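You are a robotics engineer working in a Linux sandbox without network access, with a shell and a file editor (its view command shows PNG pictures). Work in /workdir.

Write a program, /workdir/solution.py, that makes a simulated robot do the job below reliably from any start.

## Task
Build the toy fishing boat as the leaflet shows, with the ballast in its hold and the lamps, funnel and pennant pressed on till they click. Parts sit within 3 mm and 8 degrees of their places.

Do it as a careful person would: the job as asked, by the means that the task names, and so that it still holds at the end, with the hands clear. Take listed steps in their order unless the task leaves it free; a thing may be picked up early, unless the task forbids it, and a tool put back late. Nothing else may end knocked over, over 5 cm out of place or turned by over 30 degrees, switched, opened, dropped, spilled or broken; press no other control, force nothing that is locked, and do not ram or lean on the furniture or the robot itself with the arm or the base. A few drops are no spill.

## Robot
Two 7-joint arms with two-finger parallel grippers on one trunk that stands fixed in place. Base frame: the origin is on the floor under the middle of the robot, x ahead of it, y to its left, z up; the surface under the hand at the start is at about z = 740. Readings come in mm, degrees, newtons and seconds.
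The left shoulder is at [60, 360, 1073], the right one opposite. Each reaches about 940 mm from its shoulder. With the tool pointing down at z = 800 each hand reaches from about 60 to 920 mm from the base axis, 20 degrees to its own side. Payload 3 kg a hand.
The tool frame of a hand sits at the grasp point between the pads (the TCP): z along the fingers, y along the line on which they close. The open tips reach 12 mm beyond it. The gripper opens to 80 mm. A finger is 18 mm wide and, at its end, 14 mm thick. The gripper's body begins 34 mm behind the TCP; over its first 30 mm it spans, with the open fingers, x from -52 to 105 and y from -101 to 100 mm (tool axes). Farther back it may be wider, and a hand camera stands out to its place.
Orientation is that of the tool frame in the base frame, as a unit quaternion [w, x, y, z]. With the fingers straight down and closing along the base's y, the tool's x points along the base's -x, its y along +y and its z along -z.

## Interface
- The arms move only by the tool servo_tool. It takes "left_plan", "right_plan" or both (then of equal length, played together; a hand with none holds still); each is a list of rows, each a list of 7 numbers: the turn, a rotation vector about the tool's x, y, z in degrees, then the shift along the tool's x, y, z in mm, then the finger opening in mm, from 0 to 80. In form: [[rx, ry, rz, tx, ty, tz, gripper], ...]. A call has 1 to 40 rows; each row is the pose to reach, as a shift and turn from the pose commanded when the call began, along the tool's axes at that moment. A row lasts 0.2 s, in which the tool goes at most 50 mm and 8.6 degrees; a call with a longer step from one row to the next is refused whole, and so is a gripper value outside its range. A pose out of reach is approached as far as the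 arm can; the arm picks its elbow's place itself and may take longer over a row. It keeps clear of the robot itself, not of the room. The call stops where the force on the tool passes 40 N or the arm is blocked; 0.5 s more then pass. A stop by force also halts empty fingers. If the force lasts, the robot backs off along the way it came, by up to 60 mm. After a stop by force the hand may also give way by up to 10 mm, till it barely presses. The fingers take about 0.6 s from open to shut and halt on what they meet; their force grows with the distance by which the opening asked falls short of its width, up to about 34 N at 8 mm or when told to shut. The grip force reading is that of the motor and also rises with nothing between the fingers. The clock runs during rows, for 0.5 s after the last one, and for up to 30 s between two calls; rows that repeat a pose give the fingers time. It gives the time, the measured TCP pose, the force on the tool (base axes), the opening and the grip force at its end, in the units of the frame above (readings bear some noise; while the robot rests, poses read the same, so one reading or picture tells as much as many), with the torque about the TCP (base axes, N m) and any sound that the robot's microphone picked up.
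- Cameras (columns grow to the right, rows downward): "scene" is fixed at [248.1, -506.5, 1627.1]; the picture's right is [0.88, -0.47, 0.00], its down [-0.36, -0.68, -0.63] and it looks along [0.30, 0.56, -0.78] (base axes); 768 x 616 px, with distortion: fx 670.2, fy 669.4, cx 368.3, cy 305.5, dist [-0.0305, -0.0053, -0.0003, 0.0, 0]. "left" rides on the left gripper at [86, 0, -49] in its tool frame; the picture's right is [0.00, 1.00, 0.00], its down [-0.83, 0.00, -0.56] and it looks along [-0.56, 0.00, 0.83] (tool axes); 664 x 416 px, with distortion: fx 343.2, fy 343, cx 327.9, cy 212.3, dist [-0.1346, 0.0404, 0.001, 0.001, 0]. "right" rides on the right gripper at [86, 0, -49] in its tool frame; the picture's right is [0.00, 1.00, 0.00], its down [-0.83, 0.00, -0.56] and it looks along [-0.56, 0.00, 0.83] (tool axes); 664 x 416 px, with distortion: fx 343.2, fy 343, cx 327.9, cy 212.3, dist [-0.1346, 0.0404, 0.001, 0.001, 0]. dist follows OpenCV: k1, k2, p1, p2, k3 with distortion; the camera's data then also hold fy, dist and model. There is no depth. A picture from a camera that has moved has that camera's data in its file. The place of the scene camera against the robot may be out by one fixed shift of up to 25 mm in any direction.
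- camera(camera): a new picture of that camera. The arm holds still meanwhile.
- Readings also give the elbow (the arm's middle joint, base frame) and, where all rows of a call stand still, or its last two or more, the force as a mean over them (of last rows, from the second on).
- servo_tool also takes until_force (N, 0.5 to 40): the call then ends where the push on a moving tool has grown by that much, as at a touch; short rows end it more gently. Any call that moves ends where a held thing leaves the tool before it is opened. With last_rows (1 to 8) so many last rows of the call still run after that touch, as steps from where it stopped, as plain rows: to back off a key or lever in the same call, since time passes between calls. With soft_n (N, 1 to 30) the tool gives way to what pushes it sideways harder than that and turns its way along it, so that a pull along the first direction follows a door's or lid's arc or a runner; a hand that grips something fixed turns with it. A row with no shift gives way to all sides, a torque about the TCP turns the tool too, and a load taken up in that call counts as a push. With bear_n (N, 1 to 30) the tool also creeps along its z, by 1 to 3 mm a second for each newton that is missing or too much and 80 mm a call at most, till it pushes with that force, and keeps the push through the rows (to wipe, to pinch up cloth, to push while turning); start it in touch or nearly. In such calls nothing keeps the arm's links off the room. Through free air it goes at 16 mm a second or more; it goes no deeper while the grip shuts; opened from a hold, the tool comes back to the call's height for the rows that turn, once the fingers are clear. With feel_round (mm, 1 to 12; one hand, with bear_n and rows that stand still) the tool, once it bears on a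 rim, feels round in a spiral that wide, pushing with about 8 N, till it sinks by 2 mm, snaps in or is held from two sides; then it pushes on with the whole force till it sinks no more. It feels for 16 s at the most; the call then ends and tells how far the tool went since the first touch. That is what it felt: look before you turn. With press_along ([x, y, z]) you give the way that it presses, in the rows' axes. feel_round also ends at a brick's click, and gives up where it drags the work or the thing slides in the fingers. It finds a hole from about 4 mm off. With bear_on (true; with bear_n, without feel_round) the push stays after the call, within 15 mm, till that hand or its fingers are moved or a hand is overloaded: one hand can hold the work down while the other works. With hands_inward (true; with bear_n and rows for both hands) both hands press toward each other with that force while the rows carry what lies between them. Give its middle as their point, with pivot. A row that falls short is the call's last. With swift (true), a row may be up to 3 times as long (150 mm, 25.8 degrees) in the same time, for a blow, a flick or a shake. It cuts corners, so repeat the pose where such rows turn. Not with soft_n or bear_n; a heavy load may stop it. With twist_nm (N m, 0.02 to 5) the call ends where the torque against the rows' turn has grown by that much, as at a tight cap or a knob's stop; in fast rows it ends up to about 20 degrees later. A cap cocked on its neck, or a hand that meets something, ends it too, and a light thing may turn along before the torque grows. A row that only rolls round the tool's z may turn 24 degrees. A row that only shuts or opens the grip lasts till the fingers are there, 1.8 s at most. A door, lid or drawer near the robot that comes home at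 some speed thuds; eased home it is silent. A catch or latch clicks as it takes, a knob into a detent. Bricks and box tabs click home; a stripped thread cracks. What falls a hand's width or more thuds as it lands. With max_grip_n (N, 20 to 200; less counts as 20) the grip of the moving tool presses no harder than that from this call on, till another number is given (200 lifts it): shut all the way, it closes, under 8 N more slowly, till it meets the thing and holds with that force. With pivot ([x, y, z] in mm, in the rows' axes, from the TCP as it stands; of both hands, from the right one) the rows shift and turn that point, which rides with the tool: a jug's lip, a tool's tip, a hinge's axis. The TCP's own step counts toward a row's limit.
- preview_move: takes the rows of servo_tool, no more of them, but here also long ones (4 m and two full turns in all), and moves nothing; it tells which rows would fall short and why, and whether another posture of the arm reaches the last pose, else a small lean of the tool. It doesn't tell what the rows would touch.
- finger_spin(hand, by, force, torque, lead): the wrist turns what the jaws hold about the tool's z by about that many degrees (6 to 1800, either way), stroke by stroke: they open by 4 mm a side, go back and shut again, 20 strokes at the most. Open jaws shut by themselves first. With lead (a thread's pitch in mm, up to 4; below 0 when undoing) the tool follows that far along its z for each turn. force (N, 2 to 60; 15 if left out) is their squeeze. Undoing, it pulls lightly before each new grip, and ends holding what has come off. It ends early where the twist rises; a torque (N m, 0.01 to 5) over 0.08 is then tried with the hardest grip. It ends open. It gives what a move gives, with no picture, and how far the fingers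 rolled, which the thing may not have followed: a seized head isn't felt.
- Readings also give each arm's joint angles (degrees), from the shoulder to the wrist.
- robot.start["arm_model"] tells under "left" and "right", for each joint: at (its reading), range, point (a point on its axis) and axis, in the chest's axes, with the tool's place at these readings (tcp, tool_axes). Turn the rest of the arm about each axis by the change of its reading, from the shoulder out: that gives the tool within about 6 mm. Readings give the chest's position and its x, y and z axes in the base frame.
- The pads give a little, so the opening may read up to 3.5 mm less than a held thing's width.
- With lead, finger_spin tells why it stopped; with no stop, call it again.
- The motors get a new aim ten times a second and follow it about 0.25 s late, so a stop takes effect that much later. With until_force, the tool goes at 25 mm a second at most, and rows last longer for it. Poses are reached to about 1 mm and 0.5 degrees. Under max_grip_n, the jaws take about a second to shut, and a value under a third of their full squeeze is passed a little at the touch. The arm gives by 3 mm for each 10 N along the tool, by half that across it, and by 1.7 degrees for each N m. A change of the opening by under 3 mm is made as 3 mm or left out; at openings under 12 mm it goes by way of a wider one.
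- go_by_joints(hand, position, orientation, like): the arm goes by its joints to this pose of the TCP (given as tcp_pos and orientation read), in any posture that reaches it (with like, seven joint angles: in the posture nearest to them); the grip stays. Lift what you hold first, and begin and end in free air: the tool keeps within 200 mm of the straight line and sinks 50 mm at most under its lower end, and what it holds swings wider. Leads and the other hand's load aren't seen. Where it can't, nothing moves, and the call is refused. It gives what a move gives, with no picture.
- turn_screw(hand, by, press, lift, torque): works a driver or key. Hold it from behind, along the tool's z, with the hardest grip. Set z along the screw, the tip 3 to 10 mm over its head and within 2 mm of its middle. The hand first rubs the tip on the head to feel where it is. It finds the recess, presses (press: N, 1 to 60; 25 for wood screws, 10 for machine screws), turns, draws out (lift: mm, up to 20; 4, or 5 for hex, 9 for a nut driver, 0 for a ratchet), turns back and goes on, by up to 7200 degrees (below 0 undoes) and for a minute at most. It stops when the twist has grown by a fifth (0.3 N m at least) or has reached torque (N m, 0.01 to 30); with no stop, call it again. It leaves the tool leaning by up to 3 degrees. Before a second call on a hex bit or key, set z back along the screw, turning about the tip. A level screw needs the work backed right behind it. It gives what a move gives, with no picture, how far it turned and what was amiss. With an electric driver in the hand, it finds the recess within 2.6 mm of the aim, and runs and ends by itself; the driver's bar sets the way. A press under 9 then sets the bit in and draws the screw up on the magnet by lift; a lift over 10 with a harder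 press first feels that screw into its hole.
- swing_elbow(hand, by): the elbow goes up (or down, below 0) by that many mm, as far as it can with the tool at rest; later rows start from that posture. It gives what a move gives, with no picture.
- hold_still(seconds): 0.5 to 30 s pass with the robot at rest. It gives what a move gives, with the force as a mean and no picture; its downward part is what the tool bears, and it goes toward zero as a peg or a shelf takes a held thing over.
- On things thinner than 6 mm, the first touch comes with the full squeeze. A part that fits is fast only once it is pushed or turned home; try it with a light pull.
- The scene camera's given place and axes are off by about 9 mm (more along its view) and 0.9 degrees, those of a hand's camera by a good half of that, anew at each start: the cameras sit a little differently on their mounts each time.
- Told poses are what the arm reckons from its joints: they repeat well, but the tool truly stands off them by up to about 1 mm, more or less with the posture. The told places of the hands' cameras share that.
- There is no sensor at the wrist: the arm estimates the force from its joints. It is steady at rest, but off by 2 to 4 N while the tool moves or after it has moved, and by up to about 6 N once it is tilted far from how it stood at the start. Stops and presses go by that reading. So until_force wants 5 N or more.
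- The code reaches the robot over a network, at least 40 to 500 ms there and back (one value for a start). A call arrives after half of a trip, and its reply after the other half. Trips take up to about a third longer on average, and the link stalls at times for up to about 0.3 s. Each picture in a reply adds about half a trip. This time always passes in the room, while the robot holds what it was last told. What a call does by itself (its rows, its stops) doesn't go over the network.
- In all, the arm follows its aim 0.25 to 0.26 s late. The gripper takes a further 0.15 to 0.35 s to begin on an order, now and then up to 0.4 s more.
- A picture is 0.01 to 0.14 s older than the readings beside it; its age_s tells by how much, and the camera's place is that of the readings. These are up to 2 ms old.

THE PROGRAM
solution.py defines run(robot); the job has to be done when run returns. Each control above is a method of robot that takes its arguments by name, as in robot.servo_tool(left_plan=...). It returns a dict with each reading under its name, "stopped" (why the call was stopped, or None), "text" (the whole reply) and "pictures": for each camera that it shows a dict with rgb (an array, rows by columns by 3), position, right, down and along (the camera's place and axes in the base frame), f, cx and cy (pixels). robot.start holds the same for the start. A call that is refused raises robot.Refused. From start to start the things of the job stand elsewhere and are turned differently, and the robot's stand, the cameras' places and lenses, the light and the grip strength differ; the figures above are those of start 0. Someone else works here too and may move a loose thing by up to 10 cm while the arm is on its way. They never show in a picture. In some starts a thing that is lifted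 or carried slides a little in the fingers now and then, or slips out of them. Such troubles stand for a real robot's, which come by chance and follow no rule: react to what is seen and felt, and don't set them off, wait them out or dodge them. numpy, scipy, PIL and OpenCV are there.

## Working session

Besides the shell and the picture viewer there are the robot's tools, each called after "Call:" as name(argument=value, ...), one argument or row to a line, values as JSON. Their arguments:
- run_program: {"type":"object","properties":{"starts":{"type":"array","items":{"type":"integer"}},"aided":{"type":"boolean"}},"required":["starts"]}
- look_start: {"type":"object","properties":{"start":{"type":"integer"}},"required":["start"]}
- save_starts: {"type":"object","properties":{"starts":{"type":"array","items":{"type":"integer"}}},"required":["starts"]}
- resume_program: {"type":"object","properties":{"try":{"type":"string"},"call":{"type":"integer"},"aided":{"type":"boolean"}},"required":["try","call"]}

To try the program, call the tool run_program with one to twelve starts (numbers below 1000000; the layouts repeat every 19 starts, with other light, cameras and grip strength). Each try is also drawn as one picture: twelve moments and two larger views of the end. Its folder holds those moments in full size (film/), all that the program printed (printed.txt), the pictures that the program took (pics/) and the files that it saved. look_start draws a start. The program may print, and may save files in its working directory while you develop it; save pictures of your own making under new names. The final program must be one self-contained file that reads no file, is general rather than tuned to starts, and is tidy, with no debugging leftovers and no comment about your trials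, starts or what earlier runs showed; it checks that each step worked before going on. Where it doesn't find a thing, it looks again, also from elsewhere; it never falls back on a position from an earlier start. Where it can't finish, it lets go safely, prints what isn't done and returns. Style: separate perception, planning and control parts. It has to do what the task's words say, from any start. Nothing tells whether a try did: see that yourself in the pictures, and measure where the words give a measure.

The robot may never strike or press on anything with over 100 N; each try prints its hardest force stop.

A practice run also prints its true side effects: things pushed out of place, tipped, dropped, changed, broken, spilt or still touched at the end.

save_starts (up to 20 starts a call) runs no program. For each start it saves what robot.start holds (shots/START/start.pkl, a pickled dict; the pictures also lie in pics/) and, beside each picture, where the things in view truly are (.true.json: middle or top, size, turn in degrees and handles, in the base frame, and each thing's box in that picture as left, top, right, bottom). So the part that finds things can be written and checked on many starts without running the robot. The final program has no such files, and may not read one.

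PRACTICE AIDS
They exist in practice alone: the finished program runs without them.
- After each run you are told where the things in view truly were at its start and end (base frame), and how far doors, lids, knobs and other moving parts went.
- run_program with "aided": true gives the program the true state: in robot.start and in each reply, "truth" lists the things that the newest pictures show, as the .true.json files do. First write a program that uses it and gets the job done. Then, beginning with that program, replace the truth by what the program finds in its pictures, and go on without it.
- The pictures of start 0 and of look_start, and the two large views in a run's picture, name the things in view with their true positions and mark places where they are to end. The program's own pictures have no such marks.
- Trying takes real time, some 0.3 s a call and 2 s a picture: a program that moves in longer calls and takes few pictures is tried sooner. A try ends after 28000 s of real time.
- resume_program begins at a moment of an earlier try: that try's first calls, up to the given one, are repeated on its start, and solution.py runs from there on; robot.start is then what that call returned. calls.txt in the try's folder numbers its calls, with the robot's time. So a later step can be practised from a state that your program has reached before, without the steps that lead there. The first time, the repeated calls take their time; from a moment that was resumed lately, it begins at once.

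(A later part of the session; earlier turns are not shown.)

View /workdir/v/a.png

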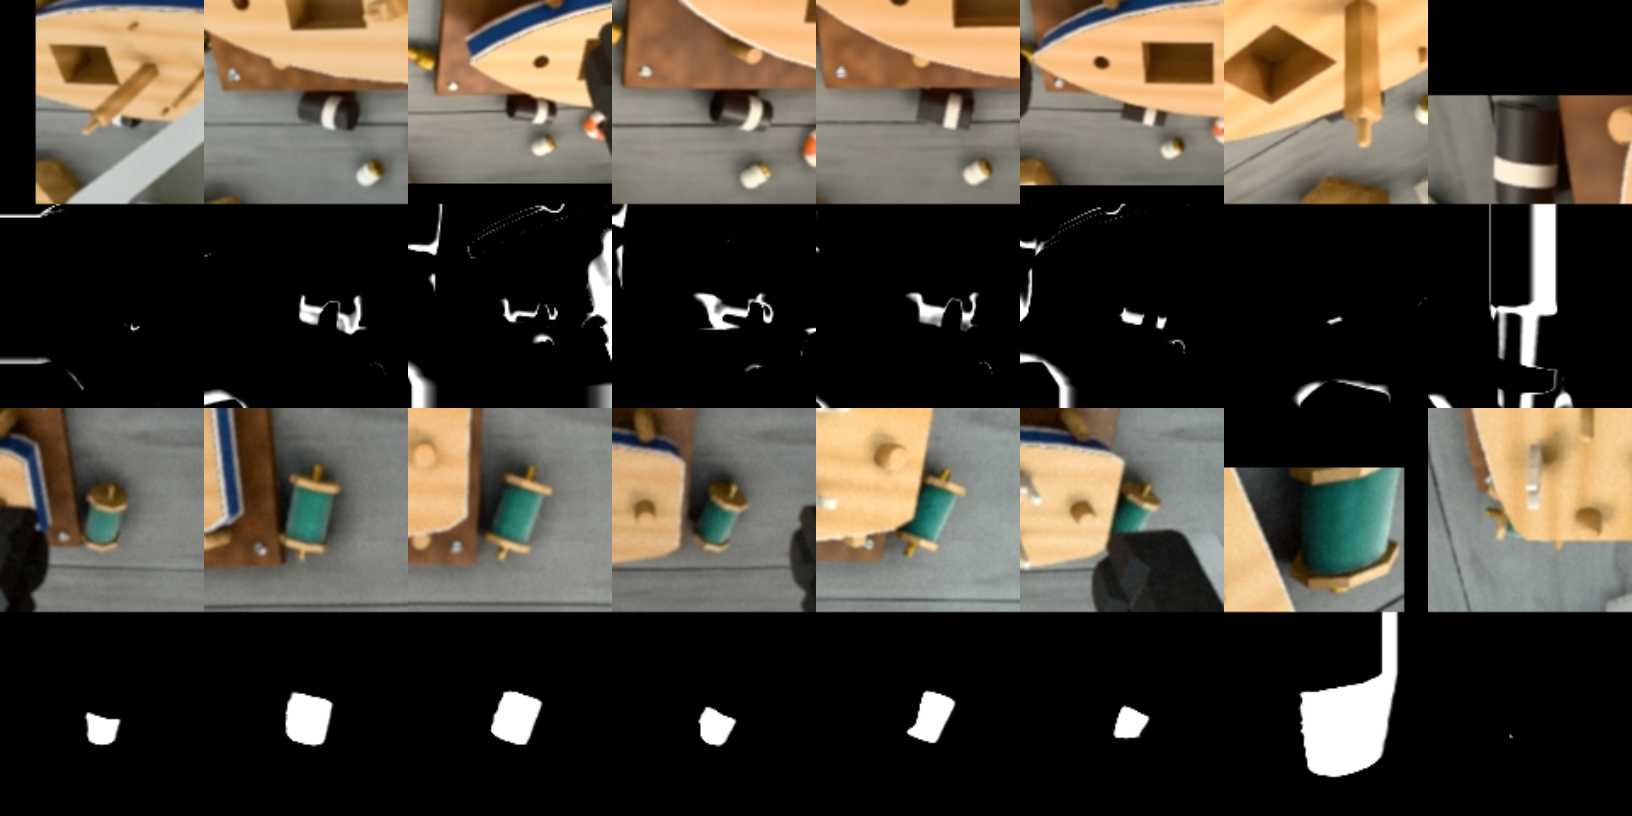

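```bash
cd /workdir; cat src/1_geometry.py; sed -n 1,226p src/3_perception.py
```

```text
"""Builds the toy fishing boat from its leaflet with two arms and their hand cameras.

The file has five parts: geometry, the kit's shapes, perception, planning and control.
Lengths are in mm, angles in degrees, forces in N; a pose is a 4 x 4 matrix.
"""
from contextlib import suppress
from dataclasses import dataclass, field, replace
from functools import cached_property
from heapq import heappop, heappush
from itertools import count, islice, product
from operator import itemgetter

import cv2
import numpy as np
from numpy.linalg import inv, norm
from scipy.spatial import cKDTree
from scipy.spatial.transform import Rotation

# ======================================================================================
# Geometry
# ======================================================================================

UP = np.array([0.0, 0.0, 1.0])
DOWN = np.diag([-1.0, 1.0, -1.0])


def rot(axis, angle):
    """The rotation by an angle about 'x', 'y' or 'z'."""
    i, j = {'x': (1, 2), 'y': (2, 0), 'z': (0, 1)}[axis]
    c, s = np.cos(np.radians(angle)), np.sin(np.radians(angle))
    matrix = np.eye(3)
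    matrix[i, i], matrix[i, j], matrix[j, i], matrix[j, j] = c, -s, s, c
    return matrix


def turn(vector):
    return Rotation.from_rotvec(vector, degrees=True).as_matrix()


def turn_of(matrix):
    return Rotation.from_matrix(matrix[..., :3, :3]).as_rotvec(degrees=True)


def pose(place=(0, 0, 0), axes=None):
    matrix = np.eye(4)
    matrix[:3, 3] = place
    if axes is not None:
        matrix[:3, :3] = axes
    return matrix


def twist(vector):
    """The pose made of a shift and a rotation vector."""
    return pose(vector[:3], turn(vector[3:]))


def twist_of(matrix):
    return np.r_[matrix[:3, 3], turn_of(matrix)]


def raised(frame, height):
    return pose(height * UP) @ frame


def apply(frame, points):
    return np.asarray(points, float) @ frame[:3, :3].T + frame[:3, 3]


def unit(vectors):
    return vectors / np.maximum(norm(vectors, axis=-1, keepdims=True), 1e-9)


def heading(vector):
    return np.degrees(np.arctan2(vector[1], vector[0]))


def angle_between(a, b):
    return np.degrees(np.arccos(np.clip(unit(a) @ unit(b), -1, 1)))


def wrap(angle):
    return (angle + 180) % 360 - 180


def aim(yaw, tilt=0.0):
    """Tool axes: fingers down, turned by yaw, the camera's side lifted by tilt."""
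    return rot('z', yaw) @ rot('y', tilt) @ DOWN


def circle(radius, z, middle=(0, 0), corners=24, phase=0.0):
    a = (np.arange(corners) + phase) * 2 * np.pi / corners
    return np.c_[middle[0] + radius * np.cos(a), middle[1] + radius * np.sin(a), np.full(corners, z)]


def rectangle(length, width, z, middle=(0, 0)):
    return np.array([[middle[0] + i * length / 2, middle[1] + j * width / 2, z]
                     for i, j in ((1, -1), (1, 1), (-1, 1), (-1, -1))])


def box(length, width, bottom, top, middle=(0, 0)):
    return [rectangle(length, width, z, middle) for z in (bottom, top)]


def lathe(profile, middle=(0, 0), corners=24, phase=0.0):
    return [circle(radius, z, middle, corners, phase) for radius, z in profile]


def hidden(solids, eye, points, skin=0.1):
    """Which points lie behind one of the convex solids (rows of planes), seen from the eye."""
    result = np.zeros(len(points), bool)
    for planes in solids:
        start = planes[:, :3] @ eye - planes[:, 3] + skin
        end = points @ planes[:, :3].T - planes[:, 3] + skin
        near = np.flatnonzero(~((start > 0) & (end > 0)).any(1) & ~result)
        end = end[near]
        cut = start / np.where(start == end, 1e-9, start - end)
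        enters = np.where((start > 0) & (end <= 0), cut, 0).max(1, initial=0)
        leaves = np.where((start <= 0) & (end > 0), cut, 1).min(1, initial=1)
        result[near] = enters < leaves
    return result


def moved_solids(frame, solids):
    result = []
    for planes in solids:
        normals = planes[:, :3] @ frame[:3, :3].T
        result.append(np.c_[normals, planes[:, 3] + normals @ frame[:3, 3]])
    return result


class Shape:
    """A thing in its own frame: convex solids, edge samples and coloured surface samples."""

    def __init__(self, spacing=2.0, rounding=0.0):
        self.spacing, self.rounding = spacing, rounding
        self.solids, self.corners = [], np.zeros((0, 3))
        self.edges = np.zeros((0, 15))   # point, piece of edge, both normals, is sharp, is wood's rim, rounding
        self.skin = np.zeros((0, 7))     # point, normal, colour

    def _edge(self, a, b, normal_a, normal_b, sharp, wooden=False):
        pieces = max(1, round(norm(b - a) / self.spacing))
        points = a + (b - a) * ((np.arange(pieces) + 0.5) / pieces)[:, None]
        rest = np.r_[(b - a) / pieces, normal_a, normal_b, sharp, wooden, self.rounding * (normal_a @ normal_b < 0.5)]
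        return np.c_[points, np.tile(rest, (pieces, 1))]

    def _cover(self, faces):
        """Spreads samples evenly over faces, each given as (corners, normal, colour)."""
        fans = [(np.array([c[0], c[i], c[i + 1]]), np.r_[normal, COLOURS.index(colour)])
                for c, normal, colour in faces for i in range(1, len(c) - 1)]
        triangles, data = np.array([f[0] for f in fans]), np.array([f[1] for f in fans])
        sides = triangles[:, 1:] - triangles[:, :1]
        area = np.cumsum(norm(np.cross(sides[:, 0], sides[:, 1]), axis=1) / 2)
        k = np.arange(int(area[-1] / self.spacing ** 2)) + 0.5
        which = np.searchsorted(area, k * self.spacing ** 2)
        share = (k[:, None] * [0.7548776662, 0.5698402910]) % 1
        share = np.where(share.sum(1, keepdims=True) > 1, 1 - share, share)
        points = triangles[which, 0] + (sides[which] * share[:, :, None]).sum(1)
        self.skin = np.r_[self.skin, np.c_[points, data[which]]]

    def add(self, rings, colours, frame=None, edges=True, convex=True, buried=()):
        """Adds the solid through a stack of rings, with one colour or one for each band."""
        rings = apply(np.eye(4) if frame is None else frame, rings)
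        bands, sides = len(rings) - 1, rings.shape[1]
        colours = [colours] * bands if isinstance(colours, str) else colours
        ahead = np.roll(rings, -1, 1)
        normals = unit(np.cross(ahead[1:] - rings[:-1], rings[1:] - ahead[:-1]))
        up = unit(np.cross(rings[0], ahead[0]).sum(0))
        faces = [([rings[k, i], ahead[k, i], ahead[k + 1, i], rings[k + 1, i]], normals[k, i], colours[k])
                 for k in range(bands) for i in range(sides)]
        if convex:
            faces += [(rings[0], -up, colours[0]), (rings[-1], up, colours[-1])]
            planes = np.array([np.r_[normal, normal @ corners[0]] for corners, normal, _ in faces])
            self.solids.append(planes[np.unique(planes.round(3), axis=0, return_index=True)[1]])
        self._cover(faces)
        self.corners = np.r_[self.corners, rings.reshape(-1, 3)]
        found = [self.edges]
        for k, i in product(range(bands + 1), range(sides)) if edges else ():
            below = normals[k - 1, i] if k or not convex else -up
            above = normals[k % bands, i] if k < bands or not convex else up
            painted = 0 < k < bands and colours[k - 1] != colours[k]
            if k not in buried:
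                found.append(self._edge(rings[k, i], ahead[k, i], below, above, painted or below @ above < 0.5))
            if k < bands:
                left, right = normals[k, i - 1], normals[k, i]
                found.append(self._edge(rings[k, i], rings[k + 1, i], left, right, left @ right < 0.5))
        self.edges = np.vstack(found)
        return self

    def outline(self, ring, normal, wooden=False):
        normal = np.array(normal, float)
        self.edges = np.vstack([self.edges] + [self._edge(a, b, normal, normal, True, wooden)
                                               for a, b in zip(ring, np.roll(ring, -1, 0))])
        return self

    def hole(self, ring, normal=UP):
        """Cuts a convex opening into a flat face."""
        offsets = self.skin[:, None, :3] - ring
        sides = np.cross(np.roll(ring, -1, 0) - ring, offsets) @ normal
        inside = ((sides > 0).all(1) | (sides < 0).all(1)) & (abs(offsets[:, 0] @ normal) < 0.2)
        self.skin = self.skin[~inside]
        return self.outline(ring, normal)

    def join(self, other, placed):
        """Takes over the solids and edges of another shape in this pose."""
        vectors = other.edges[:, 3:12].reshape(-1, 3, 3) @ placed[:3, :3].T
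        edges = np.c_[apply(placed, other.edges[:, :3]), vectors.reshape(-1, 9), other.edges[:, 12:]]
        self.solids, self.edges = self.solids + moved_solids(placed, other.solids), np.r_[self.edges, edges]
        return self

    def visible_edges(self, eye):
        """The edge samples that show from the eye, and which of them bound the thing's image."""
        sight = unit(eye - self.edges[:, :3])
        a, b = (sight * self.edges[:, 6:9]).sum(1), (sight * self.edges[:, 9:12]).sum(1)
        index = np.flatnonzero(np.where(self.edges[:, 12] > 0, np.maximum(a, b) > 0.1, a * b < 0))
        index = index[~hidden(self.solids, eye, self.edges[index, :3])]
        edges, bounding = self.edges[index], (a * b < 0)[index]
        outward, sideways = edges[:, 6:9] + edges[:, 9:12], np.cross(edges[:, 3:6], sight[index])
        seen = np.where(bounding[:, None], sideways * (sideways * outward).sum(1, keepdims=True), outward)
        edges[:, :3] += edges[:, 14:] * (unit(seen) - outward)
        return edges, bounding

    def visible_skin(self, eye, most=400):
        """Surface samples that face the eye, and how squarely they do."""
        skin = self.skin[::1 + len(self.skin) // (3 * most)]
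        facing = (unit(eye - skin[:, :3]) * skin[:, 3:6]).sum(1)
        index = np.flatnonzero(facing > 0.15)
        index = index[~hidden(self.solids, eye, skin[index, :3])]
        return skin[index], facing[index]

    @cached_property
    def middle(self):
        return (self.corners.min(0) + self.corners.max(0)) / 2

    @cached_property
    def cloud(self):
        return np.r_[self.skin[:, :3], self.corners, self.edges[self.edges[:, 12] > 0, :3]]


# ======================================================================================
# Perception
# ======================================================================================

HULL, STAND, BLOCK, LEAFLET, PAGE = hull_shape(), stand_shape(), block_shape(), leaflet_shape(), page_shape()
BALLAST_IN_HOLD = ballast_shape('black')
COLOUR_RANGES = np.array(list(PALETTE.values()), np.float32)
NEIGHBOURS = np.array([(x, y, 0) for x, y in product((0, -1, 1), repeat=2)], float)
SURE = 0.5      # the least merit of a sighting that is believed
CAMERA_MOUNT = pose((85.9, 0, -48.8), rot('y', -34.22) @ rot('z', 90))


def finger_shape(opening):
    """Both fingers in the tool's frame; their edges are those of the pads that the hand's camera sees best."""
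    fingers = Shape(1.5)
    for side in (-1, 1):
        def section(inner, outer, z):
            return rectangle(18, outer - inner, z, (0, side * (opening + inner + outer) / 2))
        for rings in ([section(1.4, 16, -9), section(1.4, 14, 10)], [section(14, 42, -40), section(1.4, 16, -9)]):
            fingers.solids += Shape(50.0).add(rings, 'black', edges=False).solids
        inner, outer = side * opening / 2, side * (opening / 2 + 9.3)
        fingers.outline(np.array([(9, inner, 9.6), (9, outer, 9.6), (9, outer, -5.6), (9, inner, -5.6)]), (1, 0, 0))
    fingers.edges = fingers.edges[abs(fingers.edges[:, 1]) > opening / 2 + 1.5]
    return fingers


@dataclass(eq=False)
class Camera:
    """What is learnt about a hand camera: how far it sits off its told place, and its colour cast."""
    error: np.ndarray = field(default_factory=lambda: np.zeros(6))
    cast: np.ndarray = None


class View:
    """A hand camera's picture, with the means to look up points of the room in it."""

    def __init__(self, picture, camera, opening):
        u, _, vt = np.linalg.svd(np.array([picture['right'], picture['down'], picture['along']]).T)
        self.camera, self.told = camera, pose(picture['position'], u @ vt)
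        self.tool = self.told @ inv(CAMERA_MOUNT)
        self.rgb = np.asarray(picture['rgb'], np.uint8)
        self.size = np.array(self.rgb.shape[1::-1])
        self.focus = np.array([picture['f'], picture.get('fy', picture['f'])])
        self.centre = np.array([picture['cx'], picture['cy']])
        self.lens = picture.get('dist', (0, 0, 0, 0, 0))
        self.hand = finger_shape(opening)
        self.fingers = moved_solids(self.tool, self.hand.solids)
        self.light = cv2.GaussianBlur(255 * (self.rgb.astype(np.float32) / 255) ** 2.2, (0, 0), 0.6)
        self.tones = self._against_table()

    def _against_table(self):
        """Each pixel's hue, saturation and brightness, measured against the table around it."""
        red, green, blue = np.log(cv2.GaussianBlur(self.rgb.astype(np.float32), (0, 0), 0.8) + 16).transpose(2, 0, 1)
        tones = np.dstack([red - green, blue - green, (red + green + blue) / 3])
        coarse = cv2.resize(tones, None, fx=0.125, fy=0.125, interpolation=cv2.INTER_AREA)
        clear_rows = int(0.72 * len(coarse))
        if self.camera.cast is None:
            casts = coarse[:clear_rows, :, :2].reshape(-1, 2)
            self.camera.cast = casts[cKDTree(casts).query_ball_point(casts, 0.015, return_length=True).argmax()]
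        grey = norm(coarse[..., :2] - self.camera.cast, axis=2) < 0.03
        grey[clear_rows:] = False
        usual = np.r_[self.camera.cast, np.median(coarse[grey, 2] if grey.any() else coarse[..., 2])]
        grey = (grey & (abs(coarse[..., 2] - usual[2]) < 0.3)).astype(np.float32)[..., None]
        local = cv2.GaussianBlur((coarse - usual) * grey, (0, 0), 7) / (cv2.GaussianBlur(grey, (0, 0), 7)[..., None] + 0.05)
        tones -= cv2.resize((local + usual).astype(np.float32), tuple(self.size))
        return np.dstack([np.degrees(np.arctan2(tones[..., 1], tones[..., 0])), np.hypot(tones[..., 0], tones[..., 1]),
                          tones[..., 2]]).astype(np.float16)

    def match(self, pixels, colours):
        """How well the pixels fit the colours (indices into the palette), from 0 to 1."""
        column, row = np.moveaxis(np.clip(np.rint(pixels), 0, self.size - 1).astype(int), -1, 0)
        hue, saturation, brightness = np.moveaxis(self.tones[row, column].astype(np.float32), -1, 0)
        (hue_low, hue_high), (low, high), (dark, bright) = np.moveaxis(COLOUR_RANGES[colours], (-2, -1), (0, 1))
        hue_margin = np.where(hue_high - hue_low < 360, (hue_high - hue_low) / 2 - abs(wrap(hue - (hue_low + hue_high) / 2)), 99)
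        margins = (hue_margin / 10, (saturation - low) / (0.6 * abs(low)), (high - saturation) / (0.6 * high),
                   (brightness - dark) / 0.2, (bright - brightness) / 0.2)
        return np.clip(0.5 + np.min(margins, 0), 0, 1)

    @property
    def frame(self):
        return self.told @ twist(self.camera.error)

    @property
    def eye(self):
        return self.frame[:3, 3]

    def project(self, local):
        """The pixels of points in the camera's frame, and which of them are in the picture."""
        depth = np.maximum(local[..., 2], 1)
        x, y = local[..., 0] / depth, local[..., 1] / depth
        r2 = np.minimum(x * x + y * y, 4)
        k1, k2, p1, p2, k3 = self.lens
        scale = 1 + r2 * (k1 + r2 * (k2 + r2 * k3))
        bent = np.stack([x * scale + 2 * p1 * x * y + p2 * (r2 + 2 * x * x),
                         y * scale + p1 * (r2 + 2 * y * y) + 2 * p2 * x * y], -1)
        pixels = bent * self.focus + self.centre
        return pixels, (depth > 20) & (r2 < 2.3) & (pixels > 4).all(-1) & (pixels < self.size - 5).all(-1)

    def pixels(self, points, blockers=None):
        """The pixels of points in the room, and which of them show."""
        pixels, shown = self.project(apply(inv(self.frame), points))
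        if blockers is not None:
            shown[shown] = ~hidden(self.fingers + blockers, self.eye, points[shown], -1.0)
        return pixels, shown

    def nearest_edges(self, pixels, normals, reach, wooden):
        """How far along each normal the likeliest edge lies, in pixels, and how distinct it is."""
        steps = np.arange(-reach - 1, reach + 1.01, 0.5)
        lines = pixels[:, None] + normals[:, None] * steps[:, None]
        beside = (normals[:, ::-1] * [1, -1])[:, None]
        profile = sum(cv2.remap(self.light, (lines + k * beside).astype(np.float32), None, cv2.INTER_CUBIC,
                                borderMode=cv2.BORDER_REPLICATE) for k in (-1, 0, 1)) / 3
        red, blue = profile[wooden, :, :1], profile[wooden, :, 2:]
        profile[wooden] = np.maximum(red - blue, 0.15 * red)
        slope = norm(profile[:, 2:] - profile[:, :-2], axis=2)
        contrast = slope / (2.2 * ((abs(profile[:, 1:-1]).max(2) + 3) / 255) ** 0.545)
        distinct = np.where(contrast > 5, contrast / (contrast + 15), 0)[:, 1:-1]
        peaks = (slope[:, 1:-1] >= slope[:, :-2]) & (slope[:, 1:-1] > slope[:, 2:])
        merit = peaks * distinct * np.exp(-(steps[2:-2] / reach) ** 2)
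        rows, best = np.arange(len(pixels)), merit.argmax(1)
        a, b, c = (slope[rows, best + k] for k in range(3))
        fraction = np.clip(0.5 * (a - c) / np.minimum(a - 2 * b + c, -1e-6), -0.5, 0.5)
        return steps[best + 2] + fraction / 2, (peaks * distinct)[rows, best]


def edge_evidence(view, frame, shape, placed, blockers, reach):
    """For the shape's edges that show: points, pixels per mm of shift, pixels to go, weights."""
    edges, _ = shape.visible_edges(apply(inv(placed), frame[:3, 3]))
    points = apply(placed, edges[:, :3])
    local = apply(inv(frame), points)
    pixels, shown = view.project(local)
    shown[shown] = ~hidden(blockers, frame[:3, 3], points[shown], -1.0)
    if not shown.any():
        return np.zeros((0, 3)), np.zeros((0, 3)), np.zeros(0), np.zeros(0)
    edges, points, local, pixels = edges[shown], points[shown], local[shown], pixels[shown]
    slopes = np.stack([(view.project(local + 0.01 * axis)[0] - pixels) / 0.01 for axis in frame[:3, :3]], -1)
    along = np.einsum('nij,nj->ni', slopes, edges[:, 3:6] @ placed[:3, :3].T)
    normals = unit(along)[:, ::-1] * [1, -1]
    offsets, weights = view.nearest_edges(pixels, normals, reach, edges[:, 13] > 0)
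    seen_length = np.minimum(norm(along, axis=1) / 2, 1)
    return points, np.einsum('ni,nij->nj', normals, slopes), offsets, weights * seen_length


def leverage(points, slopes, frame):
    """How a shift and turn in the frame's axes moves the points across their edges."""
    return np.c_[slopes @ frame[:3, :3], np.radians(np.cross(points - frame[:3, 3], slopes) @ frame[:3, :3])]


def fit(shape, start, views, spread, blockers, pivot=None, reaches=(5, 3, 2, 1.5), calibrate=False):
    """Moves the shape till its edges lie on those of the pictures.

    spread tells how far it may shift and turn in the pivot's axes. With calibrate, the cameras' errors are
    fitted too, by the shape and by the fingers. Gives the pose and the share of its edges that were found.
    """
    if not views:
        return start, 0.0
    pivot = pose(start[:3, 3]) if pivot is None else pivot
    cameras = list(dict.fromkeys(view.camera for view in views)) if calibrate else []
    spreads = np.array([spread] + [(5, 5, 5, 0.6, 0.6, 0.6)] * len(cameras)
                       + [(0.3, 0.3, 0.3, 0.04, 0.04, 0.04) if len(views) > 2 else (0.05,) * 3 + (0.01,) * 3] * len(views))
    state = np.array([np.zeros(6)] + [camera.error for camera in cameras] + [np.zeros(6)] * len(views))
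    stiffness, first_view, found = 1 / spreads.ravel() ** 2, 1 + len(cameras), 0.0
    for reach in reaches:
        placed = pivot @ twist(state[0]) @ inv(pivot) @ start
        rows, gaps, weights, allowed = [], [], [], []
        for i, view in enumerate(views):
            frame = view.frame @ twist(state[first_view + i])
            points, slopes, gap, weight = edge_evidence(view, frame, shape, placed, view.fingers + blockers, reach)
            row = np.zeros((len(points),) + state.shape)
            row[:, 0] = leverage(points, slopes, pose(state[0, :3] @ pivot[:3, :3].T) @ pivot)
            row[:, first_view + i] = -leverage(points, slopes, frame)
            if calibrate:
                row[:, 1 + cameras.index(view.camera)] = row[:, first_view + i]
            rows.append(row.reshape(len(points), state.size)), gaps.append(gap), weights.append(weight)
            allowed.append(np.maximum(0.8, 0.4 * norm(slopes, axis=1)))
            if calibrate and reach < 10:
                points, slopes, gap, weight = edge_evidence(view, view.frame, view.hand, view.tool, [], 2 * reach)
                row = np.zeros((len(points),) + state.shape)
                row[:, 1 + cameras.index(view.camera)] = -leverage(points, slopes, view.frame)
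                rows.append(row.reshape(len(points), state.size) / 2), gaps.append(gap / 2), weights.append(weight)
                allowed.append(np.ones(len(points)))
        rows, gaps, weights, allowed = map(np.concatenate, (rows, gaps, weights, allowed))
        if len(gaps) < 8:
            return placed, 0.0
        step = np.zeros(state.size)
        for softness in (0.6, 0.4, 0.3, 0.25, 0.25):
            trust = weights / (1 + ((gaps - rows @ step) / (softness * reach)) ** 2) ** 2
            step = np.linalg.solve(rows.T @ (rows * trust[:, None]) + np.diag(stiffness),
                                   rows.T @ (trust * gaps) - stiffness * state.ravel())
        state += step.reshape(state.shape)
        for camera, error in zip(cameras, state[1:]):
            camera.error = error.copy()
        found = np.mean((abs(gaps - rows @ step) < allowed) & (weights > 0))
    return pivot @ twist(state[0]) @ inv(pivot) @ start, found


def spread_out(start, middle, shifts, yaws):
    """The pose turned by every yaw about an upright through its own point, and moved by every shift."""
    middle = apply(start, middle)
    poses = np.array([[pose(middle, rot('z', yaw)) @ pose(-middle) @ start] * len(shifts) for yaw in yaws])
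    poses[..., :3, 3] += shifts
    return poses


def colour_gain(shape, poses, views, most=160):
    """For each pose, how much of the shape's image has the right colours, less what has not."""
    skin = shape.skin[::1 + len(shape.skin) // most]
    colours = skin[:, 6].astype(int)
    axes = np.swapaxes(poses[..., :3, :3], -1, -2)
    points, normals = skin[:, :3] @ axes + poses[..., None, :3, 3], skin[:, 3:6] @ axes
    gain = 0
    for view in views:
        pixels, shown = view.pixels(points)
        facing = np.maximum((unit(view.eye - points) * normals).sum(-1), 0)
        gain = gain + shown * facing * (view.match(pixels, colours) - 0.35)
    return gain @ np.bincount(colours)[colours] ** -0.5


def climb(shape, start, middle, views, reach, swing):
    """The pose near the start where the colours fit best, sought in ever smaller shifts and yaws."""
    for scale in (1, 1, 0.5, 0.5, 0.25, 0.12):
        near = spread_out(start, middle, NEIGHBOURS * reach * scale, np.unique([0, -swing * scale, swing * scale]))
        start = near.reshape(-1, 4, 4)[colour_gain(shape, near, views).argmax()]
    return start
```

```bash
cd /workdir; cat src/4_planning.py
```

```text
# ======================================================================================
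# Planning
# ======================================================================================

SIDES = {'left': 1, 'right': -1}
LOOK_HEIGHTS = (105.0, 35.0)    # how far from a part the hand stops to look at it
GAPS = (14.0, 8.0, 3.6)         # how much wider than a part the fingers open, if there is room
STEEP_TILTS = (-33, -29, -24, 40, 46, 51)   # of the hand, to take a part that is to be turned upright
# Balls around the forearm: how far each lies behind and beside the wrist, and its radius.
FOREARM = ((0, -5, 58), (0, 40, 62), (0, 82, 60), (55, 90, 45), (110, 80, 45), (160, 55, 52), (210, 15, 64), (260, 0, 64),
           (320, 0, 64), (380, 0, 64))
# Where to try for a seat, one after another, along the tool's x and y. The camera tells x less well.
PECKS = ((0, 0), (0, 0), (0.8, 0), (-0.8, 0), (0, 0.7), (0, -0.7), (1.6, 0), (-1.6, 0),
         (0.9, 0.8), (-0.9, -0.8), (0.9, -0.8), (-0.9, 0.8), (2.4, 0), (-2.4, 0))


class Kinematics:
    """One arm's joints, from the robot's model of it."""

    def __init__(self, model, chest):
        self.at, self.limits = np.array(model['at']), np.array(model['range']).T
        self.points, self.axes = apply(chest, model['point']), unit(np.array(model['axis']) @ chest[:3, :3].T)
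        self.tool = chest @ pose(model['tcp'], np.array(model['tool_axes']).T)
        self.natural = np.array([0.0, 10, 0, 115, 0, 60, -45])

    def forward(self, joints):
        """For each row of joint angles: the tool's pose, and each joint's point and axis."""
        frames, points, axes = np.tile(np.eye(4), (len(joints), 1, 1)), [], []
        for point, axis, angles in zip(self.points, self.axes, np.radians(joints - self.at).T[..., None, None]):
            points.append(frames[:, :3, :3] @ point + frames[:, :3, 3]), axes.append(frames[:, :3, :3] @ axis)
            screw = np.zeros((4, 4))
            screw[:3, :3] = [[0, -axis[2], axis[1]], [axis[2], 0, -axis[0]], [-axis[1], axis[0], 0]]
            screw[:3, 3] = -screw[:3, :3] @ point
            frames = frames @ (np.eye(4) + np.sin(angles) * screw + (1 - np.cos(angles)) * (screw @ screw))
        return frames @ self.tool, np.stack(points, 1), np.stack(axes, 1)

    def step(self, joints, goals, eagerness):
        """Joint angles nearer to the goals, and how far off they were."""
        tools, points, axes = self.forward(joints)
        error = np.c_[(goals[:, :3, 3] - tools[:, :3, 3]) / 5, turn_of(goals[:, :3, :3] @ tools[:, :3, :3].swapaxes(1, 2))]
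        levers = np.concatenate([np.radians(np.cross(axes, tools[:, None, :3, 3] - points)) / 5, axes], 2)
        eager = levers * eagerness[:, None]
        change = (eager @ np.linalg.solve(levers.swapaxes(1, 2) @ eager + 0.002 * np.eye(6), error[..., None]))[..., 0]
        return joints + change / np.maximum(1, abs(change[:, :6]).max(1, keepdims=True) / 25), norm(error, axis=1)

    def strain(self, joints):
        """A cost for being near the joints' limits, the stretched arm and the straight wrist; inf beyond them."""
        low, high = np.maximum(self.limits[0] + 5, [-999, -999, -999, 25, -999, 14, -999]), self.limits[1] - 5
        room = np.minimum(joints - low, high - joints)
        return np.where(room.min(1) > 0, (np.maximum(1 - room / [20, 15, 20, 25, 30, 15, 25], 0) ** 2).sum(1) * 4, np.inf)

    def solve(self, goals):
        """Natural postures for the tool's poses, and their strain."""
        joints = np.tile(self.natural, (len(goals), 1))
        for _ in range(20):
            joints, error = self.step(joints, goals, np.array([1, 1, 0.5, 1, 1, 1, 20]))
            joints[:, 3:] = np.clip(joints[:, 3:], [8, -170, 5, -999], [178, 170, 180, 999])
        joints[:, 6] = self.natural[6] + wrap(joints[:, 6] - self.natural[6])
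        return joints, np.where(error < 0.5, self.strain(joints), np.inf)

    def follow(self, path, joints):
        """The postures that the arm goes through on a path; None if it can't, or if its wrist would flip."""
        postures = [np.array(joints, float)]
        for tool in path:
            joints = postures[-1][None]
            for _ in range(3):
                joints, error = self.step(joints, tool[None], np.array([1, 1, 1, 1, 1, 1, 2]))
            if error[0] > 1 or joints[0, 5] < min(8, postures[0][5] - 1):
                return None
            postures.append(joints[0])
        return np.array(postures[1:])

    def balls(self, joints):
        """Balls that cover forearm and wrist, as rows of middle and radius. The forearm bulges toward the other arm."""
        tools, points, axes = self.forward(joints)
        wrist, flange = points[:, 5], tools[:, :3, 3] - 207 * tools[:, :3, 2]
        along, inward = axes[:, 4:6].swapaxes(0, 1) * np.sign(self.axes[0, 2])
        middles = [(wrist - back * along + aside * inward, radius) for back, aside, radius in FOREARM]
        middles += [(points[:, 3], 75), ((wrist + flange) / 2, 52)]
        middles += [(tools[:, :3, 3] - back * tools[:, :3, 2], 50) for back in (125, 165, 207, 260)]
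        return np.vstack([np.c_[middle, np.full(len(middle), radius)] for middle, radius in middles])


def hand_boxes(shut, opened):
    """The hand's half at y > 0, its fingers swept between two openings: ranges of x, y and z, and room to keep."""
    a, b = shut / 2, opened / 2
    return np.array([(-9, 9, a, b + 14, 7, 12, 0.6), (-9, 9, a, b + 14, -8, 7, 0.8), (-9, 9, a + 2, b + 20, -18, -8, 1.2),
                     (-10, 10, a + 8, b + 26, -34, -18, 1.5), (-19, 19, -1, 101, -62, -34, 2.5),
                     (-22, 22, -1, 101, -105, -62, 3), (-32, 32, -1, 92, -147, -105, 5), (-52, -19, -1, 17, -80, -45, 3),
                     (20, 82, -1, 6, -95, -66, 4), (73, 96, -1, 15, -80, -48.5, 3), (96, 106, -1, 15, -74, -59, 4)])


class Surroundings:
    """Tells how much room there is between the robot and a cloud of obstacles over the table."""
    PLENTY = 25.0

    def __init__(self, obstacles, caution=1.0):
        self.points, self.extra, self.caution = obstacles[:, :3], obstacles[:, 3] * caution, caution
        self.tree = cKDTree(self.points)

    def for_hand(self, tool, shut, opened):
        """The room of each of the hand's boxes."""
        boxes = hand_boxes(shut, opened)
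        middles, halves = (boxes[:, 1:6:2] + boxes[:, 0:6:2]) / 2, (boxes[:, 1:6:2] - boxes[:, 0:6:2]) / 2
        near = np.array(self.tree.query_ball_point(apply(tool, (0, 0, -70)), 150, return_sorted=False), int)
        local = (self.points[near] - tool[:3, 3]) @ tool[:3, :3]
        local[:, 1] = abs(local[:, 1])
        close = (local[:, 2] < 12 + self.PLENTY) & (local[:, 0] > -85) & ((local[:, 1] < 50) | (abs(local[:, 0]) < 60))
        gaps = norm(np.maximum(abs(local[close, None] - middles) - halves, 0), axis=2) - self.extra[near[close], None]
        up = np.array([tool[2, 0], -abs(tool[2, 1]), tool[2, 2]])
        heights = tool[2, 3] + middles @ up - halves @ abs(up) - TABLE_Z
        return np.minimum((gaps - boxes[:, 6]).min(0, initial=self.PLENTY), heights - boxes[:, 6])

    def for_balls(self, balls):
        distances, nearest = self.tree.query(balls[:, :3], distance_upper_bound=balls[:, 3].max() + 2 * self.PLENTY)
        gaps = np.minimum(distances - np.r_[self.extra, 0][nearest], balls[:, 2] - TABLE_Z) - balls[:, 3]
        return gaps.min(initial=self.PLENTY)


@dataclass(eq=False)
class Move:
    """One pick and put."""
    side: str
    part: Part
    grip: Grip
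    span: float                 # the part's width between the fingers before they turn it
    hold: np.ndarray            # the part's pose in the tool's frame
    start: np.ndarray           # the part's poses before and after
    cost: float
    goal: np.ndarray = None
    final: bool = False
    gripped: np.ndarray = None  # the hold as it was when the fingers shut

    @property
    def pick(self):
        return self.start @ inv(self.hold)

    @property
    def put(self):
        return self.goal @ inv(self.hold)

    def over(self, height, offset=(0, 0)):
        """The tool's pose with the part so far from its goal along its own z, and offset along the tool's x and y."""
        return self.goal @ pose(height * UP) @ inv(self.hold) @ pose((*offset, 0))

    @property
    def carry(self):
        """The tool's poses between which the part is carried."""
        return (raised(self.pick, 34 if self.part.name == 'mast' else 20),
                self.over(self.part.lead + 22) if self.final else raised(self.put, 20))

    @property
    def load(self):
        return apply(self.hold, self.part.shape.cloud[::7])

    @cached_property
    def approach(self):
        """Poses that the hand passes near the pick, or near the put once that is chosen: the nearest first."""
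        if self.goal is None:
            return [backed(self.pick, distance) for distance in (0, 12, 35, 70, LOOK_HEIGHTS[0])]
        heights = np.linspace(0, 50 + self.part.lead * self.final, 5)
        return [backed(self.put, distance) for distance in (0, 20, 50)] + [raised(self.put, h) for h in heights[1:]]


def elbow_swing(joints):
    """How far the elbow is swung out of the upright plane through shoulder and wrist, as a sine."""
    return abs(np.sin(np.radians(joints[..., 1])) * np.sin(np.radians(joints[..., 2])))


def backed(tool, distance):
    return tool @ pose((0, 0, -distance))


def upright(placed):
    return bool(placed[2, 2] > 0.85)


def differs(part, a, b):
    """Whether two poses of a part are so far apart that a plan for one won't do for the other."""
    shift = norm(apply(a, part.shape.middle) - apply(b, part.shape.middle))
    return shift > 8 or norm(turn_of(a @ inv(b))) > 10


def centred(hold, grip):
    """The hold once the fingers have pushed the part to their middle."""
    return pose((0, -apply(hold, grip.point)[1], 0)) @ hold


def looking_at(point, yaw, tilt, distance):
    """The tool's pose from which its camera sees a point straight ahead."""
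    return pose(point, aim(yaw, tilt)) @ pose(-apply(CAMERA_MOUNT, (0, 0, distance)))


def closing_lines(grip, placed, fine):
    """The lines on which the fingers may shut at a grip, both ways round, if they are level enough."""
    axis = placed[:3, :3] @ (grip.across or grip.around)
    if grip.across:
        lines = [axis, -axis]
    else:
        first = placed[:3, 0] if abs(axis[2]) > 0.99 else unit(np.cross(axis, UP))
        lines = [turn(angle * axis) @ first for angle in np.arange(0, 360, 7.5 if fine else 15)]
    return [line for line in lines if abs(line[2]) < 0.65]


def picks(part, placed, tilts, skews=(0,), rises=(0,), asides=(0,), fine=False):
    """The ways to take a part where it rests. Fingers that come askew turn it a little as they shut."""
    bottom = max(apply(placed, part.shape.corners)[:, 2].min(), TABLE_Z)
    for rank, grip in enumerate(part.grips):
        point, lines = apply(placed, grip.point), closing_lines(grip, placed, fine)
        floors = [(UP, point[2] - bottom)] + [(placed[:3, 2], grip.point[2] - grip.floor)] * upright(placed)
        all_round = not grip.across and abs(placed[2, :3] @ grip.around) > 0.9
        for line, tilt, skew, rise, aside in product(lines, tilts, (0,) if all_round else skews, rises, asides):
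            up = unit(UP - line * line[2])
            axes = np.array([np.cross(up, line), line, -up]).T @ rot('y', tilt)
            tips = (9, (grip.width + GAPS[1]) / 2 + 14, 12)
            lift = rise + max(0, *((1.5 + abs(normal @ axes) @ tips - room) / (normal @ up) for normal, room in floors))
            skew /= 2 if grip.across else 1
            offset = lift * up + aside * np.cross(up, line)
            if abs(offset @ axes[:, 2]) < 10 and abs(offset @ axes[:, 0]) < 7.2 and not (aside and all_round):
                start = pose(point, rot('z', skew)) @ pose(-point) @ placed
                hold = inv(pose(point + offset, axes)) @ placed
                span = (grip.width + 18 * np.sin(np.radians(abs(skew)))) / np.cos(np.radians(skew))
                cost = 0.3 * rank + 5 * abs(line[2]) + abs(skew) / 8 + rise / 3 + abs(aside) / 3
                yield from ((Move(side, part, grip, span, hold, start, cost), tilt) for side in SIDES)


def split(tool):
    """A tool pose as place, lean from straight down (a rotation vector) and yaw."""
    lean = unit(np.cross(-UP, tool[:3, 2])) * angle_between(-UP, tool[:3, 2])
    return np.r_[tool[:3, 3], lean, heading((turn(-lean) @ tool[:3, :3] @ DOWN)[:, 0])]


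def through(stations, step=30.0):
    """Tool poses along straight legs between stations, which are given as split() gives them."""
    path = []
    for a, b in zip(stations, stations[1:]):
        rows = int(np.ceil(max(norm((b - a)[:3]) / step, (norm((b - a)[3:6]) + abs(b[6] - a[6])) / 7)))
        path += [pose(v[:3], turn(v[3:6]) @ aim(v[6])) for v in np.linspace(a, b, rows + 1)[1:]]
    return path


def ways(first, last, shoulder, low):
    """Lists of stations between two, the lowest first. Low ways keep near the table till they have to climb."""
    def station(place, height, turned):
        return np.r_[place[:2], height, turned[3:]]

    top, distance = max(first[2], last[2]), norm((first - last)[:2])
    for rise, stop in product((0, 25), (80, 130, 190)) if low and last[2] > first[2] + 25 else ():
        foot = last + (first - last) * min(stop / max(distance, 1), 1)
        yield [first, station(first, first[2] + rise, first), station(foot, first[2] + rise, last),
               station(foot, top + rise, last), station(last, top + rise, last), last]
    for rise, pull in ((0, 0), (20, 0), (40, 0), (70, 0), (35, 70), (110, 0), (80, 130), (150, 70), (200, 150)):
        tops = [station(end[:2] + pull * unit(shoulder[:2] - end[:2]), top + rise, end) for end in (first, last)]
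        yield [first] + tops + [last]
    for rise, pull in ((15, 0), (60, 0), (120, 0), (120, 100)):
        tops = [station(end[:2] + pull * unit(shoulder[:2] - end[:2]), top + rise, end) for end in (first, last)]
        yield [first, tops[0]] + [end * (1, 1, 1, 0, 0, 0, 1) for end in tops] + [tops[1], last]
    for height, pull in product(np.arange(min(first[2], last[2]), top - 20, 45), (0, 90)):
        yield [first] + [station(end[:2] + pull * unit(shoulder[:2] - end[:2]), height, end) for end in (first, last)] + [last]


@dataclass
class Route:
    path: list
    room: float
    within_limits: bool     # whether the joints keep well within their limits
    elbow_up: bool

    @property
    def easy(self):
        return self.within_limits and self.elbow_up


class Planner:
    """Chooses how to move a part, and the hand's way through the air."""

    def __init__(self, kinematics, scene):
        self.kinematics, self.scene = kinematics, scene
        self.parked = {side: self.parked_arm(side) for side in SIDES}
        self.failures = []      # the parts, sides and tool poses of picks and puts that have not worked

    @staticmethod
    def parking(side):
        return pose((420, 430 * SIDES[side], 1180), aim(0))

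    @staticmethod
    def twisted(joints):
        return elbow_swing(joints) > 0.2 or abs(joints[2]) > 50 or abs(joints[4]) > 110 or joints[5] < 5

    @staticmethod
    def overlooks(side, round_number):
        """Tool poses from which the camera sees this side's half of the table, other ones in each of three rounds."""
        places = {'left': ((430, 350), (690, 350), (670, 130), (430, 110)),
                  'right': ((430, -280), (690, -280), (660, -60), (430, -20))}
        dx, dy, yaw, tilt = ((0, 0, 0, 15), (-20, 90, 25, 5), (10, 30, -35, 20))[round_number % 3]
        return [pose((x + dx, y + dy * SIDES[side], 1070), aim(yaw * SIDES[side], tilt)) for x, y in places[side]]

    def hull_views(self, side):
        return self.reachable(side, [looking_at(self.scene.hull[:3, 3], yaw * SIDES[side], tilt, 250)
                                     for yaw, tilt in ((45, -10), (-90, 0), (-170, 30))], np.inf)

    def views_around(self, side, point):
        """A few tool poses from which the camera sees the table around a point: from above and from two sides."""
        return [tool for tilts, yaws in (((25, 10, -5), (0, -60, 60)), ((0, 15, -15), (-70, -110, -40)), ((0, 15, -15), (70, 110, 40)))
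                for tool in self.reachable(side, [looking_at(np.r_[point[:2], TABLE_Z], yaw, tilt, 330)
                                                  for tilt, yaw in product(tilts, yaws)], 5)[:1]]

    def reachable(self, side, tools, most_strain):
        room, strains = self.surroundings(side), self.kinematics[side].solve(np.array(tools))[1]
        return [tool for tool, strain in zip(tools, strains) if strain < most_strain and room.for_hand(tool, 0, 80).min() > 15]

    def parked_arm(self, side):
        """Points around this arm as it stands when it is parked."""
        kinematics = self.kinematics[side]
        tools, points, _ = kinematics.forward(kinematics.solve(self.parking(side)[None])[0])
        bends = [*points[0, 1:6:2], backed(tools[0], 70)[:3, 3]]
        spine = np.vstack([np.linspace(a, b, 8) for a, b in zip(bends, bends[1:])])
        around = unit(np.array([way for way in product((-1, 0, 1), repeat=3) if any(way)], float))
        return (spine[:, None] + 112 * around).reshape(-1, 3)

    def surroundings(self, side, without=None, caution=1.0):
        other = self.parked['left' if side == 'right' else 'right']
        return Surroundings(np.r_[self.scene.obstacles(without), np.c_[other, np.zeros(len(other))]], caution)

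    def next_move(self, part):
        """The move that fits the part, or else the first of those that make that possible."""
        for caution in (1.0, 0.3):
            rooms = {side: self.surroundings(side, part.shape, caution) for side in SIDES}
            move = self.first_move(part, self.scene.loose[part], rooms)
            if move:
                return move
        return None

    def first_move(self, part, placed, rooms, may_shift=True):
        """Fits an upright part and stands up a lying one; shifts it first where that is much the easier way."""
        ready = upright(placed) or part.name == 'mast'
        best = self.completed((self.fittings if ready else self.erections)(part, placed, rooms), rooms)
        if may_shift and (best is None or best.cost > (10 if upright(placed) else 18)):
            shift = self.completed(self.shifts(part, placed, rooms), rooms)
            if shift and (best is None or shift.cost < best.cost):
                return shift
        return best

    def completed(self, moves, rooms):
        """The best of the first few moves, with the cost of what has to follow it."""
        best = None
        for move in islice(moves, 8):
            if best and best.cost < move.cost + (9 if upright(move.goal) else 15):
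                break
            if not self.has_ways(move, rooms[move.side]):
                continue
            if move.final:
                return move
            after = self.first_move(move.part, move.part.settled(move.goal), rooms, False)
            if after and (best is None or move.cost + after.cost + 2 < best.cost):
                best = replace(move, cost=move.cost + after.cost + 2)
        return best

    def has_ways(self, move, room):
        """Whether the hand can get from its parking place to the pick, and with the part to the put."""
        parking, (lifted, arrived) = self.parking(move.side), move.carry
        parked, picking = self.kinematics[move.side].solve(np.array([parking, lifted]))[0]
        legs = ((parking, parked, backed(move.pick, LOOK_HEIGHTS[0]), move.span + GAPS[0], None),
                (lifted, picking, arrived, move.span, move.load))
        routes = (self.route(move.side, *leg, room) for leg in legs)
        return all(route and (route.within_limits or room.caution < 1) for route in routes)

    def fittings(self, part, placed, rooms):
        yaws = np.arange(0, 360, 360 / (part.turns or 24))
        goals = [(self.scene.seat(part) @ pose(axes=rot('z', yaw)), 0) for yaw in yaws]
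        moves = [replace(move, final=True, cost=move.cost + abs(tilt) / 9)
                 for move, tilt in picks(part, placed, (0, 12, -12, 24, -24) if upright(placed) else STEEP_TILTS, rises=(0, 3))]
        return self.cheapest(moves, lambda move: goals, rooms)

    def erections(self, part, placed, rooms):
        """Moves that stand a lying part up, or lay an inverted one down: the fingers turn it, and it drops the rest."""
        spots, inverted = self.spots(part, placed), placed[2, 2] < -0.95

        def goals(move):
            erect = np.degrees(np.arctan2(move.hold[0, 2], -move.hold[2, 2]))
            erect -= np.sign(erect) * 90 * inverted
            shorts = np.arange(0, (12 if inverted else part.topple) + 1, 4)
            tilts = [(erect - np.sign(erect) * short, 4.4 * (short / part.topple) ** 2) for short in shorts]
            return [(raised(on_table(part, aim(yaw, tilt) @ move.hold[:3, :3], spot), 1.5), cost + detour)
                    for (tilt, cost), (spot, detour), yaw in product(tilts, spots, range(0, 360, 30)) if -34 < tilt < 53]

        return self.cheapest([move for move, _ in picks(part, placed, STEEP_TILTS) if abs(move.hold[1, 2]) < 0.2], goals, rooms)

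    def shifts(self, part, placed, rooms):
        """Moves that lay a part, as it rests, where it is easier to reach. The mast stands only in its block."""
        goals = self.layings(part, placed)
        if rooms['left'].caution < 1:
            takes = picks(part, placed, range(-32, 50, 8), range(-30, 31, 10), (0, 3, 6), (0, -5, 5), fine=True)
        else:
            takes = picks(part, placed, (0, 15, -15, 30, -30, 42), (0, -12, 12, -24, 24), asides=(0, -4, 4))
        moves = [replace(move, cost=move.cost + abs(tilt) / 12) for move, tilt in takes]
        return self.cheapest([] if part.name == 'mast' and upright(placed) else moves, lambda move: goals, rooms)

    def layings(self, part, placed):
        """Poses on the table in which the part has about the same side up as now, each with a cost."""
        axes = part.settled(placed)[:3, :3]
        return [(on_table(part, rot('z', yaw) @ axes, spot), detour)
                for (spot, detour), yaw in product(self.spots(part, placed), range(0, 360, 45))]

    def way_out(self, move, tool):
        """A move that puts a held part back on the table."""
        rooms = {move.side: self.surroundings(move.side, caution=0.3)}
        moves = [replace(move, goal=goal, cost=cost, final=False) for goal, cost in self.layings(move.part, tool @ move.hold)]
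        return next(self.cheapest(moves, None, rooms), None)

    def spots(self, part, placed):
        """A few free places on the table that are in easy reach, each with a cost."""
        grid = np.array(list(product(range(380, 640, 35), self.scene.hull[1, 3] + np.arange(-420, 421, 35))))
        room = cKDTree(self.scene.obstacles(part.shape)[::3, :2]).query(grid)[0] - norm(part.shape.corners[:, :2], axis=1).max()
        ways = norm(grid - placed[:2, 3], axis=1) + norm(grid - self.scene.seat(part)[:2, 3], axis=1)
        costs = ways / 400 + np.maximum(130 - room, 0) / 30 + np.maximum(430 - grid[:, 0], 0) / 60
        costs, chosen = np.where(room > 35, costs, np.inf), []
        while len(chosen) < 4 and costs.min() < np.inf:
            chosen.append((grid[costs.argmin()], costs.min()))
            costs[norm(grid - chosen[-1][0], axis=1) < 110] = np.inf
        return [(spot, cost - chosen[0][1]) for spot, cost in chosen]

    def cheapest(self, moves, goals, rooms):
        """Whole moves that the arms can make, the cheapest first; picks are given their goals as they come up."""
        queue, order, expanded = [], count(), set()

        def enter(batch):
            for side, kinematics in self.kinematics.items():
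                own = [move for move in batch if move.side == side]
                if own:
                    joints, strains = kinematics.solve(np.array([move.approach[i] for move in own for i in (0, 2, -1)]))
                    for move, postures, strain in zip(own, joints.reshape(-1, 3, 7), strains.reshape(-1, 3) @ (0.6, 0.15, 0.25)):
                        heappush(queue, (move.cost + strain + self.misgivings(move), next(order), move, postures))

        enter(moves)
        while queue and queue[0][0] < np.inf:
            cost, _, move, postures = heappop(queue)
            spins = move.part.turns == 0 and upright(move.start)
            kind = (move.side, move.grip, tuple((move.hold[:3, 2] if spins else move.hold.ravel()).round(1)))
            if move.goal is None and kind in expanded:
                continue
            if postures is not None:
                heappush(queue, (cost + self.tightness(move, postures, rooms[move.side]), next(order), move, None))
            elif move.goal is None:
                expanded.add(kind)
                enter([replace(move, goal=goal, cost=cost + extra) for goal, extra in goals(move)])
            else:
                yield replace(move, cost=cost)

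    def misgivings(self, move):
        """A cost for reaching across to the other arm's side, and for what has failed before."""
        tool = move.approach[0]
        failed = sum(part is move.part and side == move.side and norm((tool - other)[:3, 3]) < 15
                     and norm(turn_of(tool @ inv(other))) < 25 for part, side, other in self.failures)
        return max(-SIDES[move.side] * tool[1, 3] - 120, 0) / 50 + 2.5 * failed

    def tightness(self, move, postures, room):
        """A cost for little room at the move's pick or put and on the way there; inf if there is none."""
        width, passed = move.grip.width, move.approach
        sunk = move.goal is not None and move.final and move.part.seat[2] < -10
        opened = move.span + (GAPS[2] if sunk or room.caution < 1 else GAPS[1])
        least = np.r_[room.for_hand(passed[0], width, opened), room.for_balls(self.kinematics[move.side].balls(postures))]
        least[-1] -= 8 * room.caution
        for tool in passed[1:]:
            if least.min() > 0:
                least[:-1] = np.minimum(least[:-1], room.for_hand(tool, width, opened))
        if least.min() > 0 and move.goal is None:
            own = Surroundings(np.c_[apply(move.start, move.part.shape.cloud), np.zeros(len(move.part.shape.cloud))])
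            least = least * min(own.for_hand(tool, width + 3, opened).min() > 0 for tool in passed[:3])
        if least.min() <= 0:
            return np.inf
        return 3 * max(1 - least[1:4].min() / 4, 0) ** 2 + 4 * max(1 - least[4:].min() / 10, 0) ** 2

    def opening(self, move, tool, width):
        """How wide the fingers may open around the part, with the tool at this pose."""
        room = self.surroundings(move.side, move.part.shape, 0.3)
        rooms = [np.min([room.for_hand(backed(tool, distance), width, width + gap)[:4] for distance in (0, 15, 35)], 0)
                 for gap in GAPS]
        free = (gap for gap, least in zip(GAPS, rooms) if (least > np.clip(rooms[-1] - 0.2, 0, gap / 10)).all())
        return min(80.0, width + next(free, GAPS[-1]))

    def arm_is_clear(self, side, joints, path):
        """Whether forearm and wrist keep off everything on a short path that begins in this posture."""
        kinematics = self.kinematics[side]
        postures = kinematics.follow(path, joints)
        return postures is None or self.surroundings(side, caution=0.3).for_balls(kinematics.balls(postures)) > 0

    def route(self, side, start, joints, goal, opening, load=None, room=None):
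        """A way through the air, as low as leaves room; None if there is none. load is a held part's points."""
        kinematics, room, found = self.kinematics[side], room or self.surroundings(side), []

        def room_at(tool):
            least = room.for_hand(tool, 0, opening).min()
            return least if load is None else min(least, room.for_balls(np.c_[apply(tool, load), np.zeros(len(load))]))

        wanted = min(18 if load is None else 11, room_at(start) - 1, room_at(goal) - 1)
        first, last = split(start), split(goal)
        short_way = wrap(last[6] - first[6])
        for winding in (short_way, short_way - 360 * np.sign(short_way)):
            last[6] = first[6] + winding
            for stations in ways(first, last, kinematics.points[0], low=load is not None):
                path = through(stations) or [goal]
                postures = kinematics.follow(path, joints)
                if postures is None:
                    continue
                if not kinematics.limits[0, 6] < postures[-1, 6] < kinematics.limits[1, 6]:
                    break
                least = min([wanted, room.for_balls(kinematics.balls(postures))] + [room_at(tool) for tool in path])
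                bent = postures[:, 3].min() > min(45, joints[3], postures[-1, 3]) - 5
                route = Route(path, least, bent and kinematics.strain(postures[len(path) // 4:]).max() < np.inf,
                              elbow_swing(postures).max() < 0.42)
                if least == wanted and route.easy:
                    return route
                if least > min(wanted - 1, 3):
                    found.append(route)
        return max(found, key=lambda route: (route.within_limits, route.room), default=None)
```

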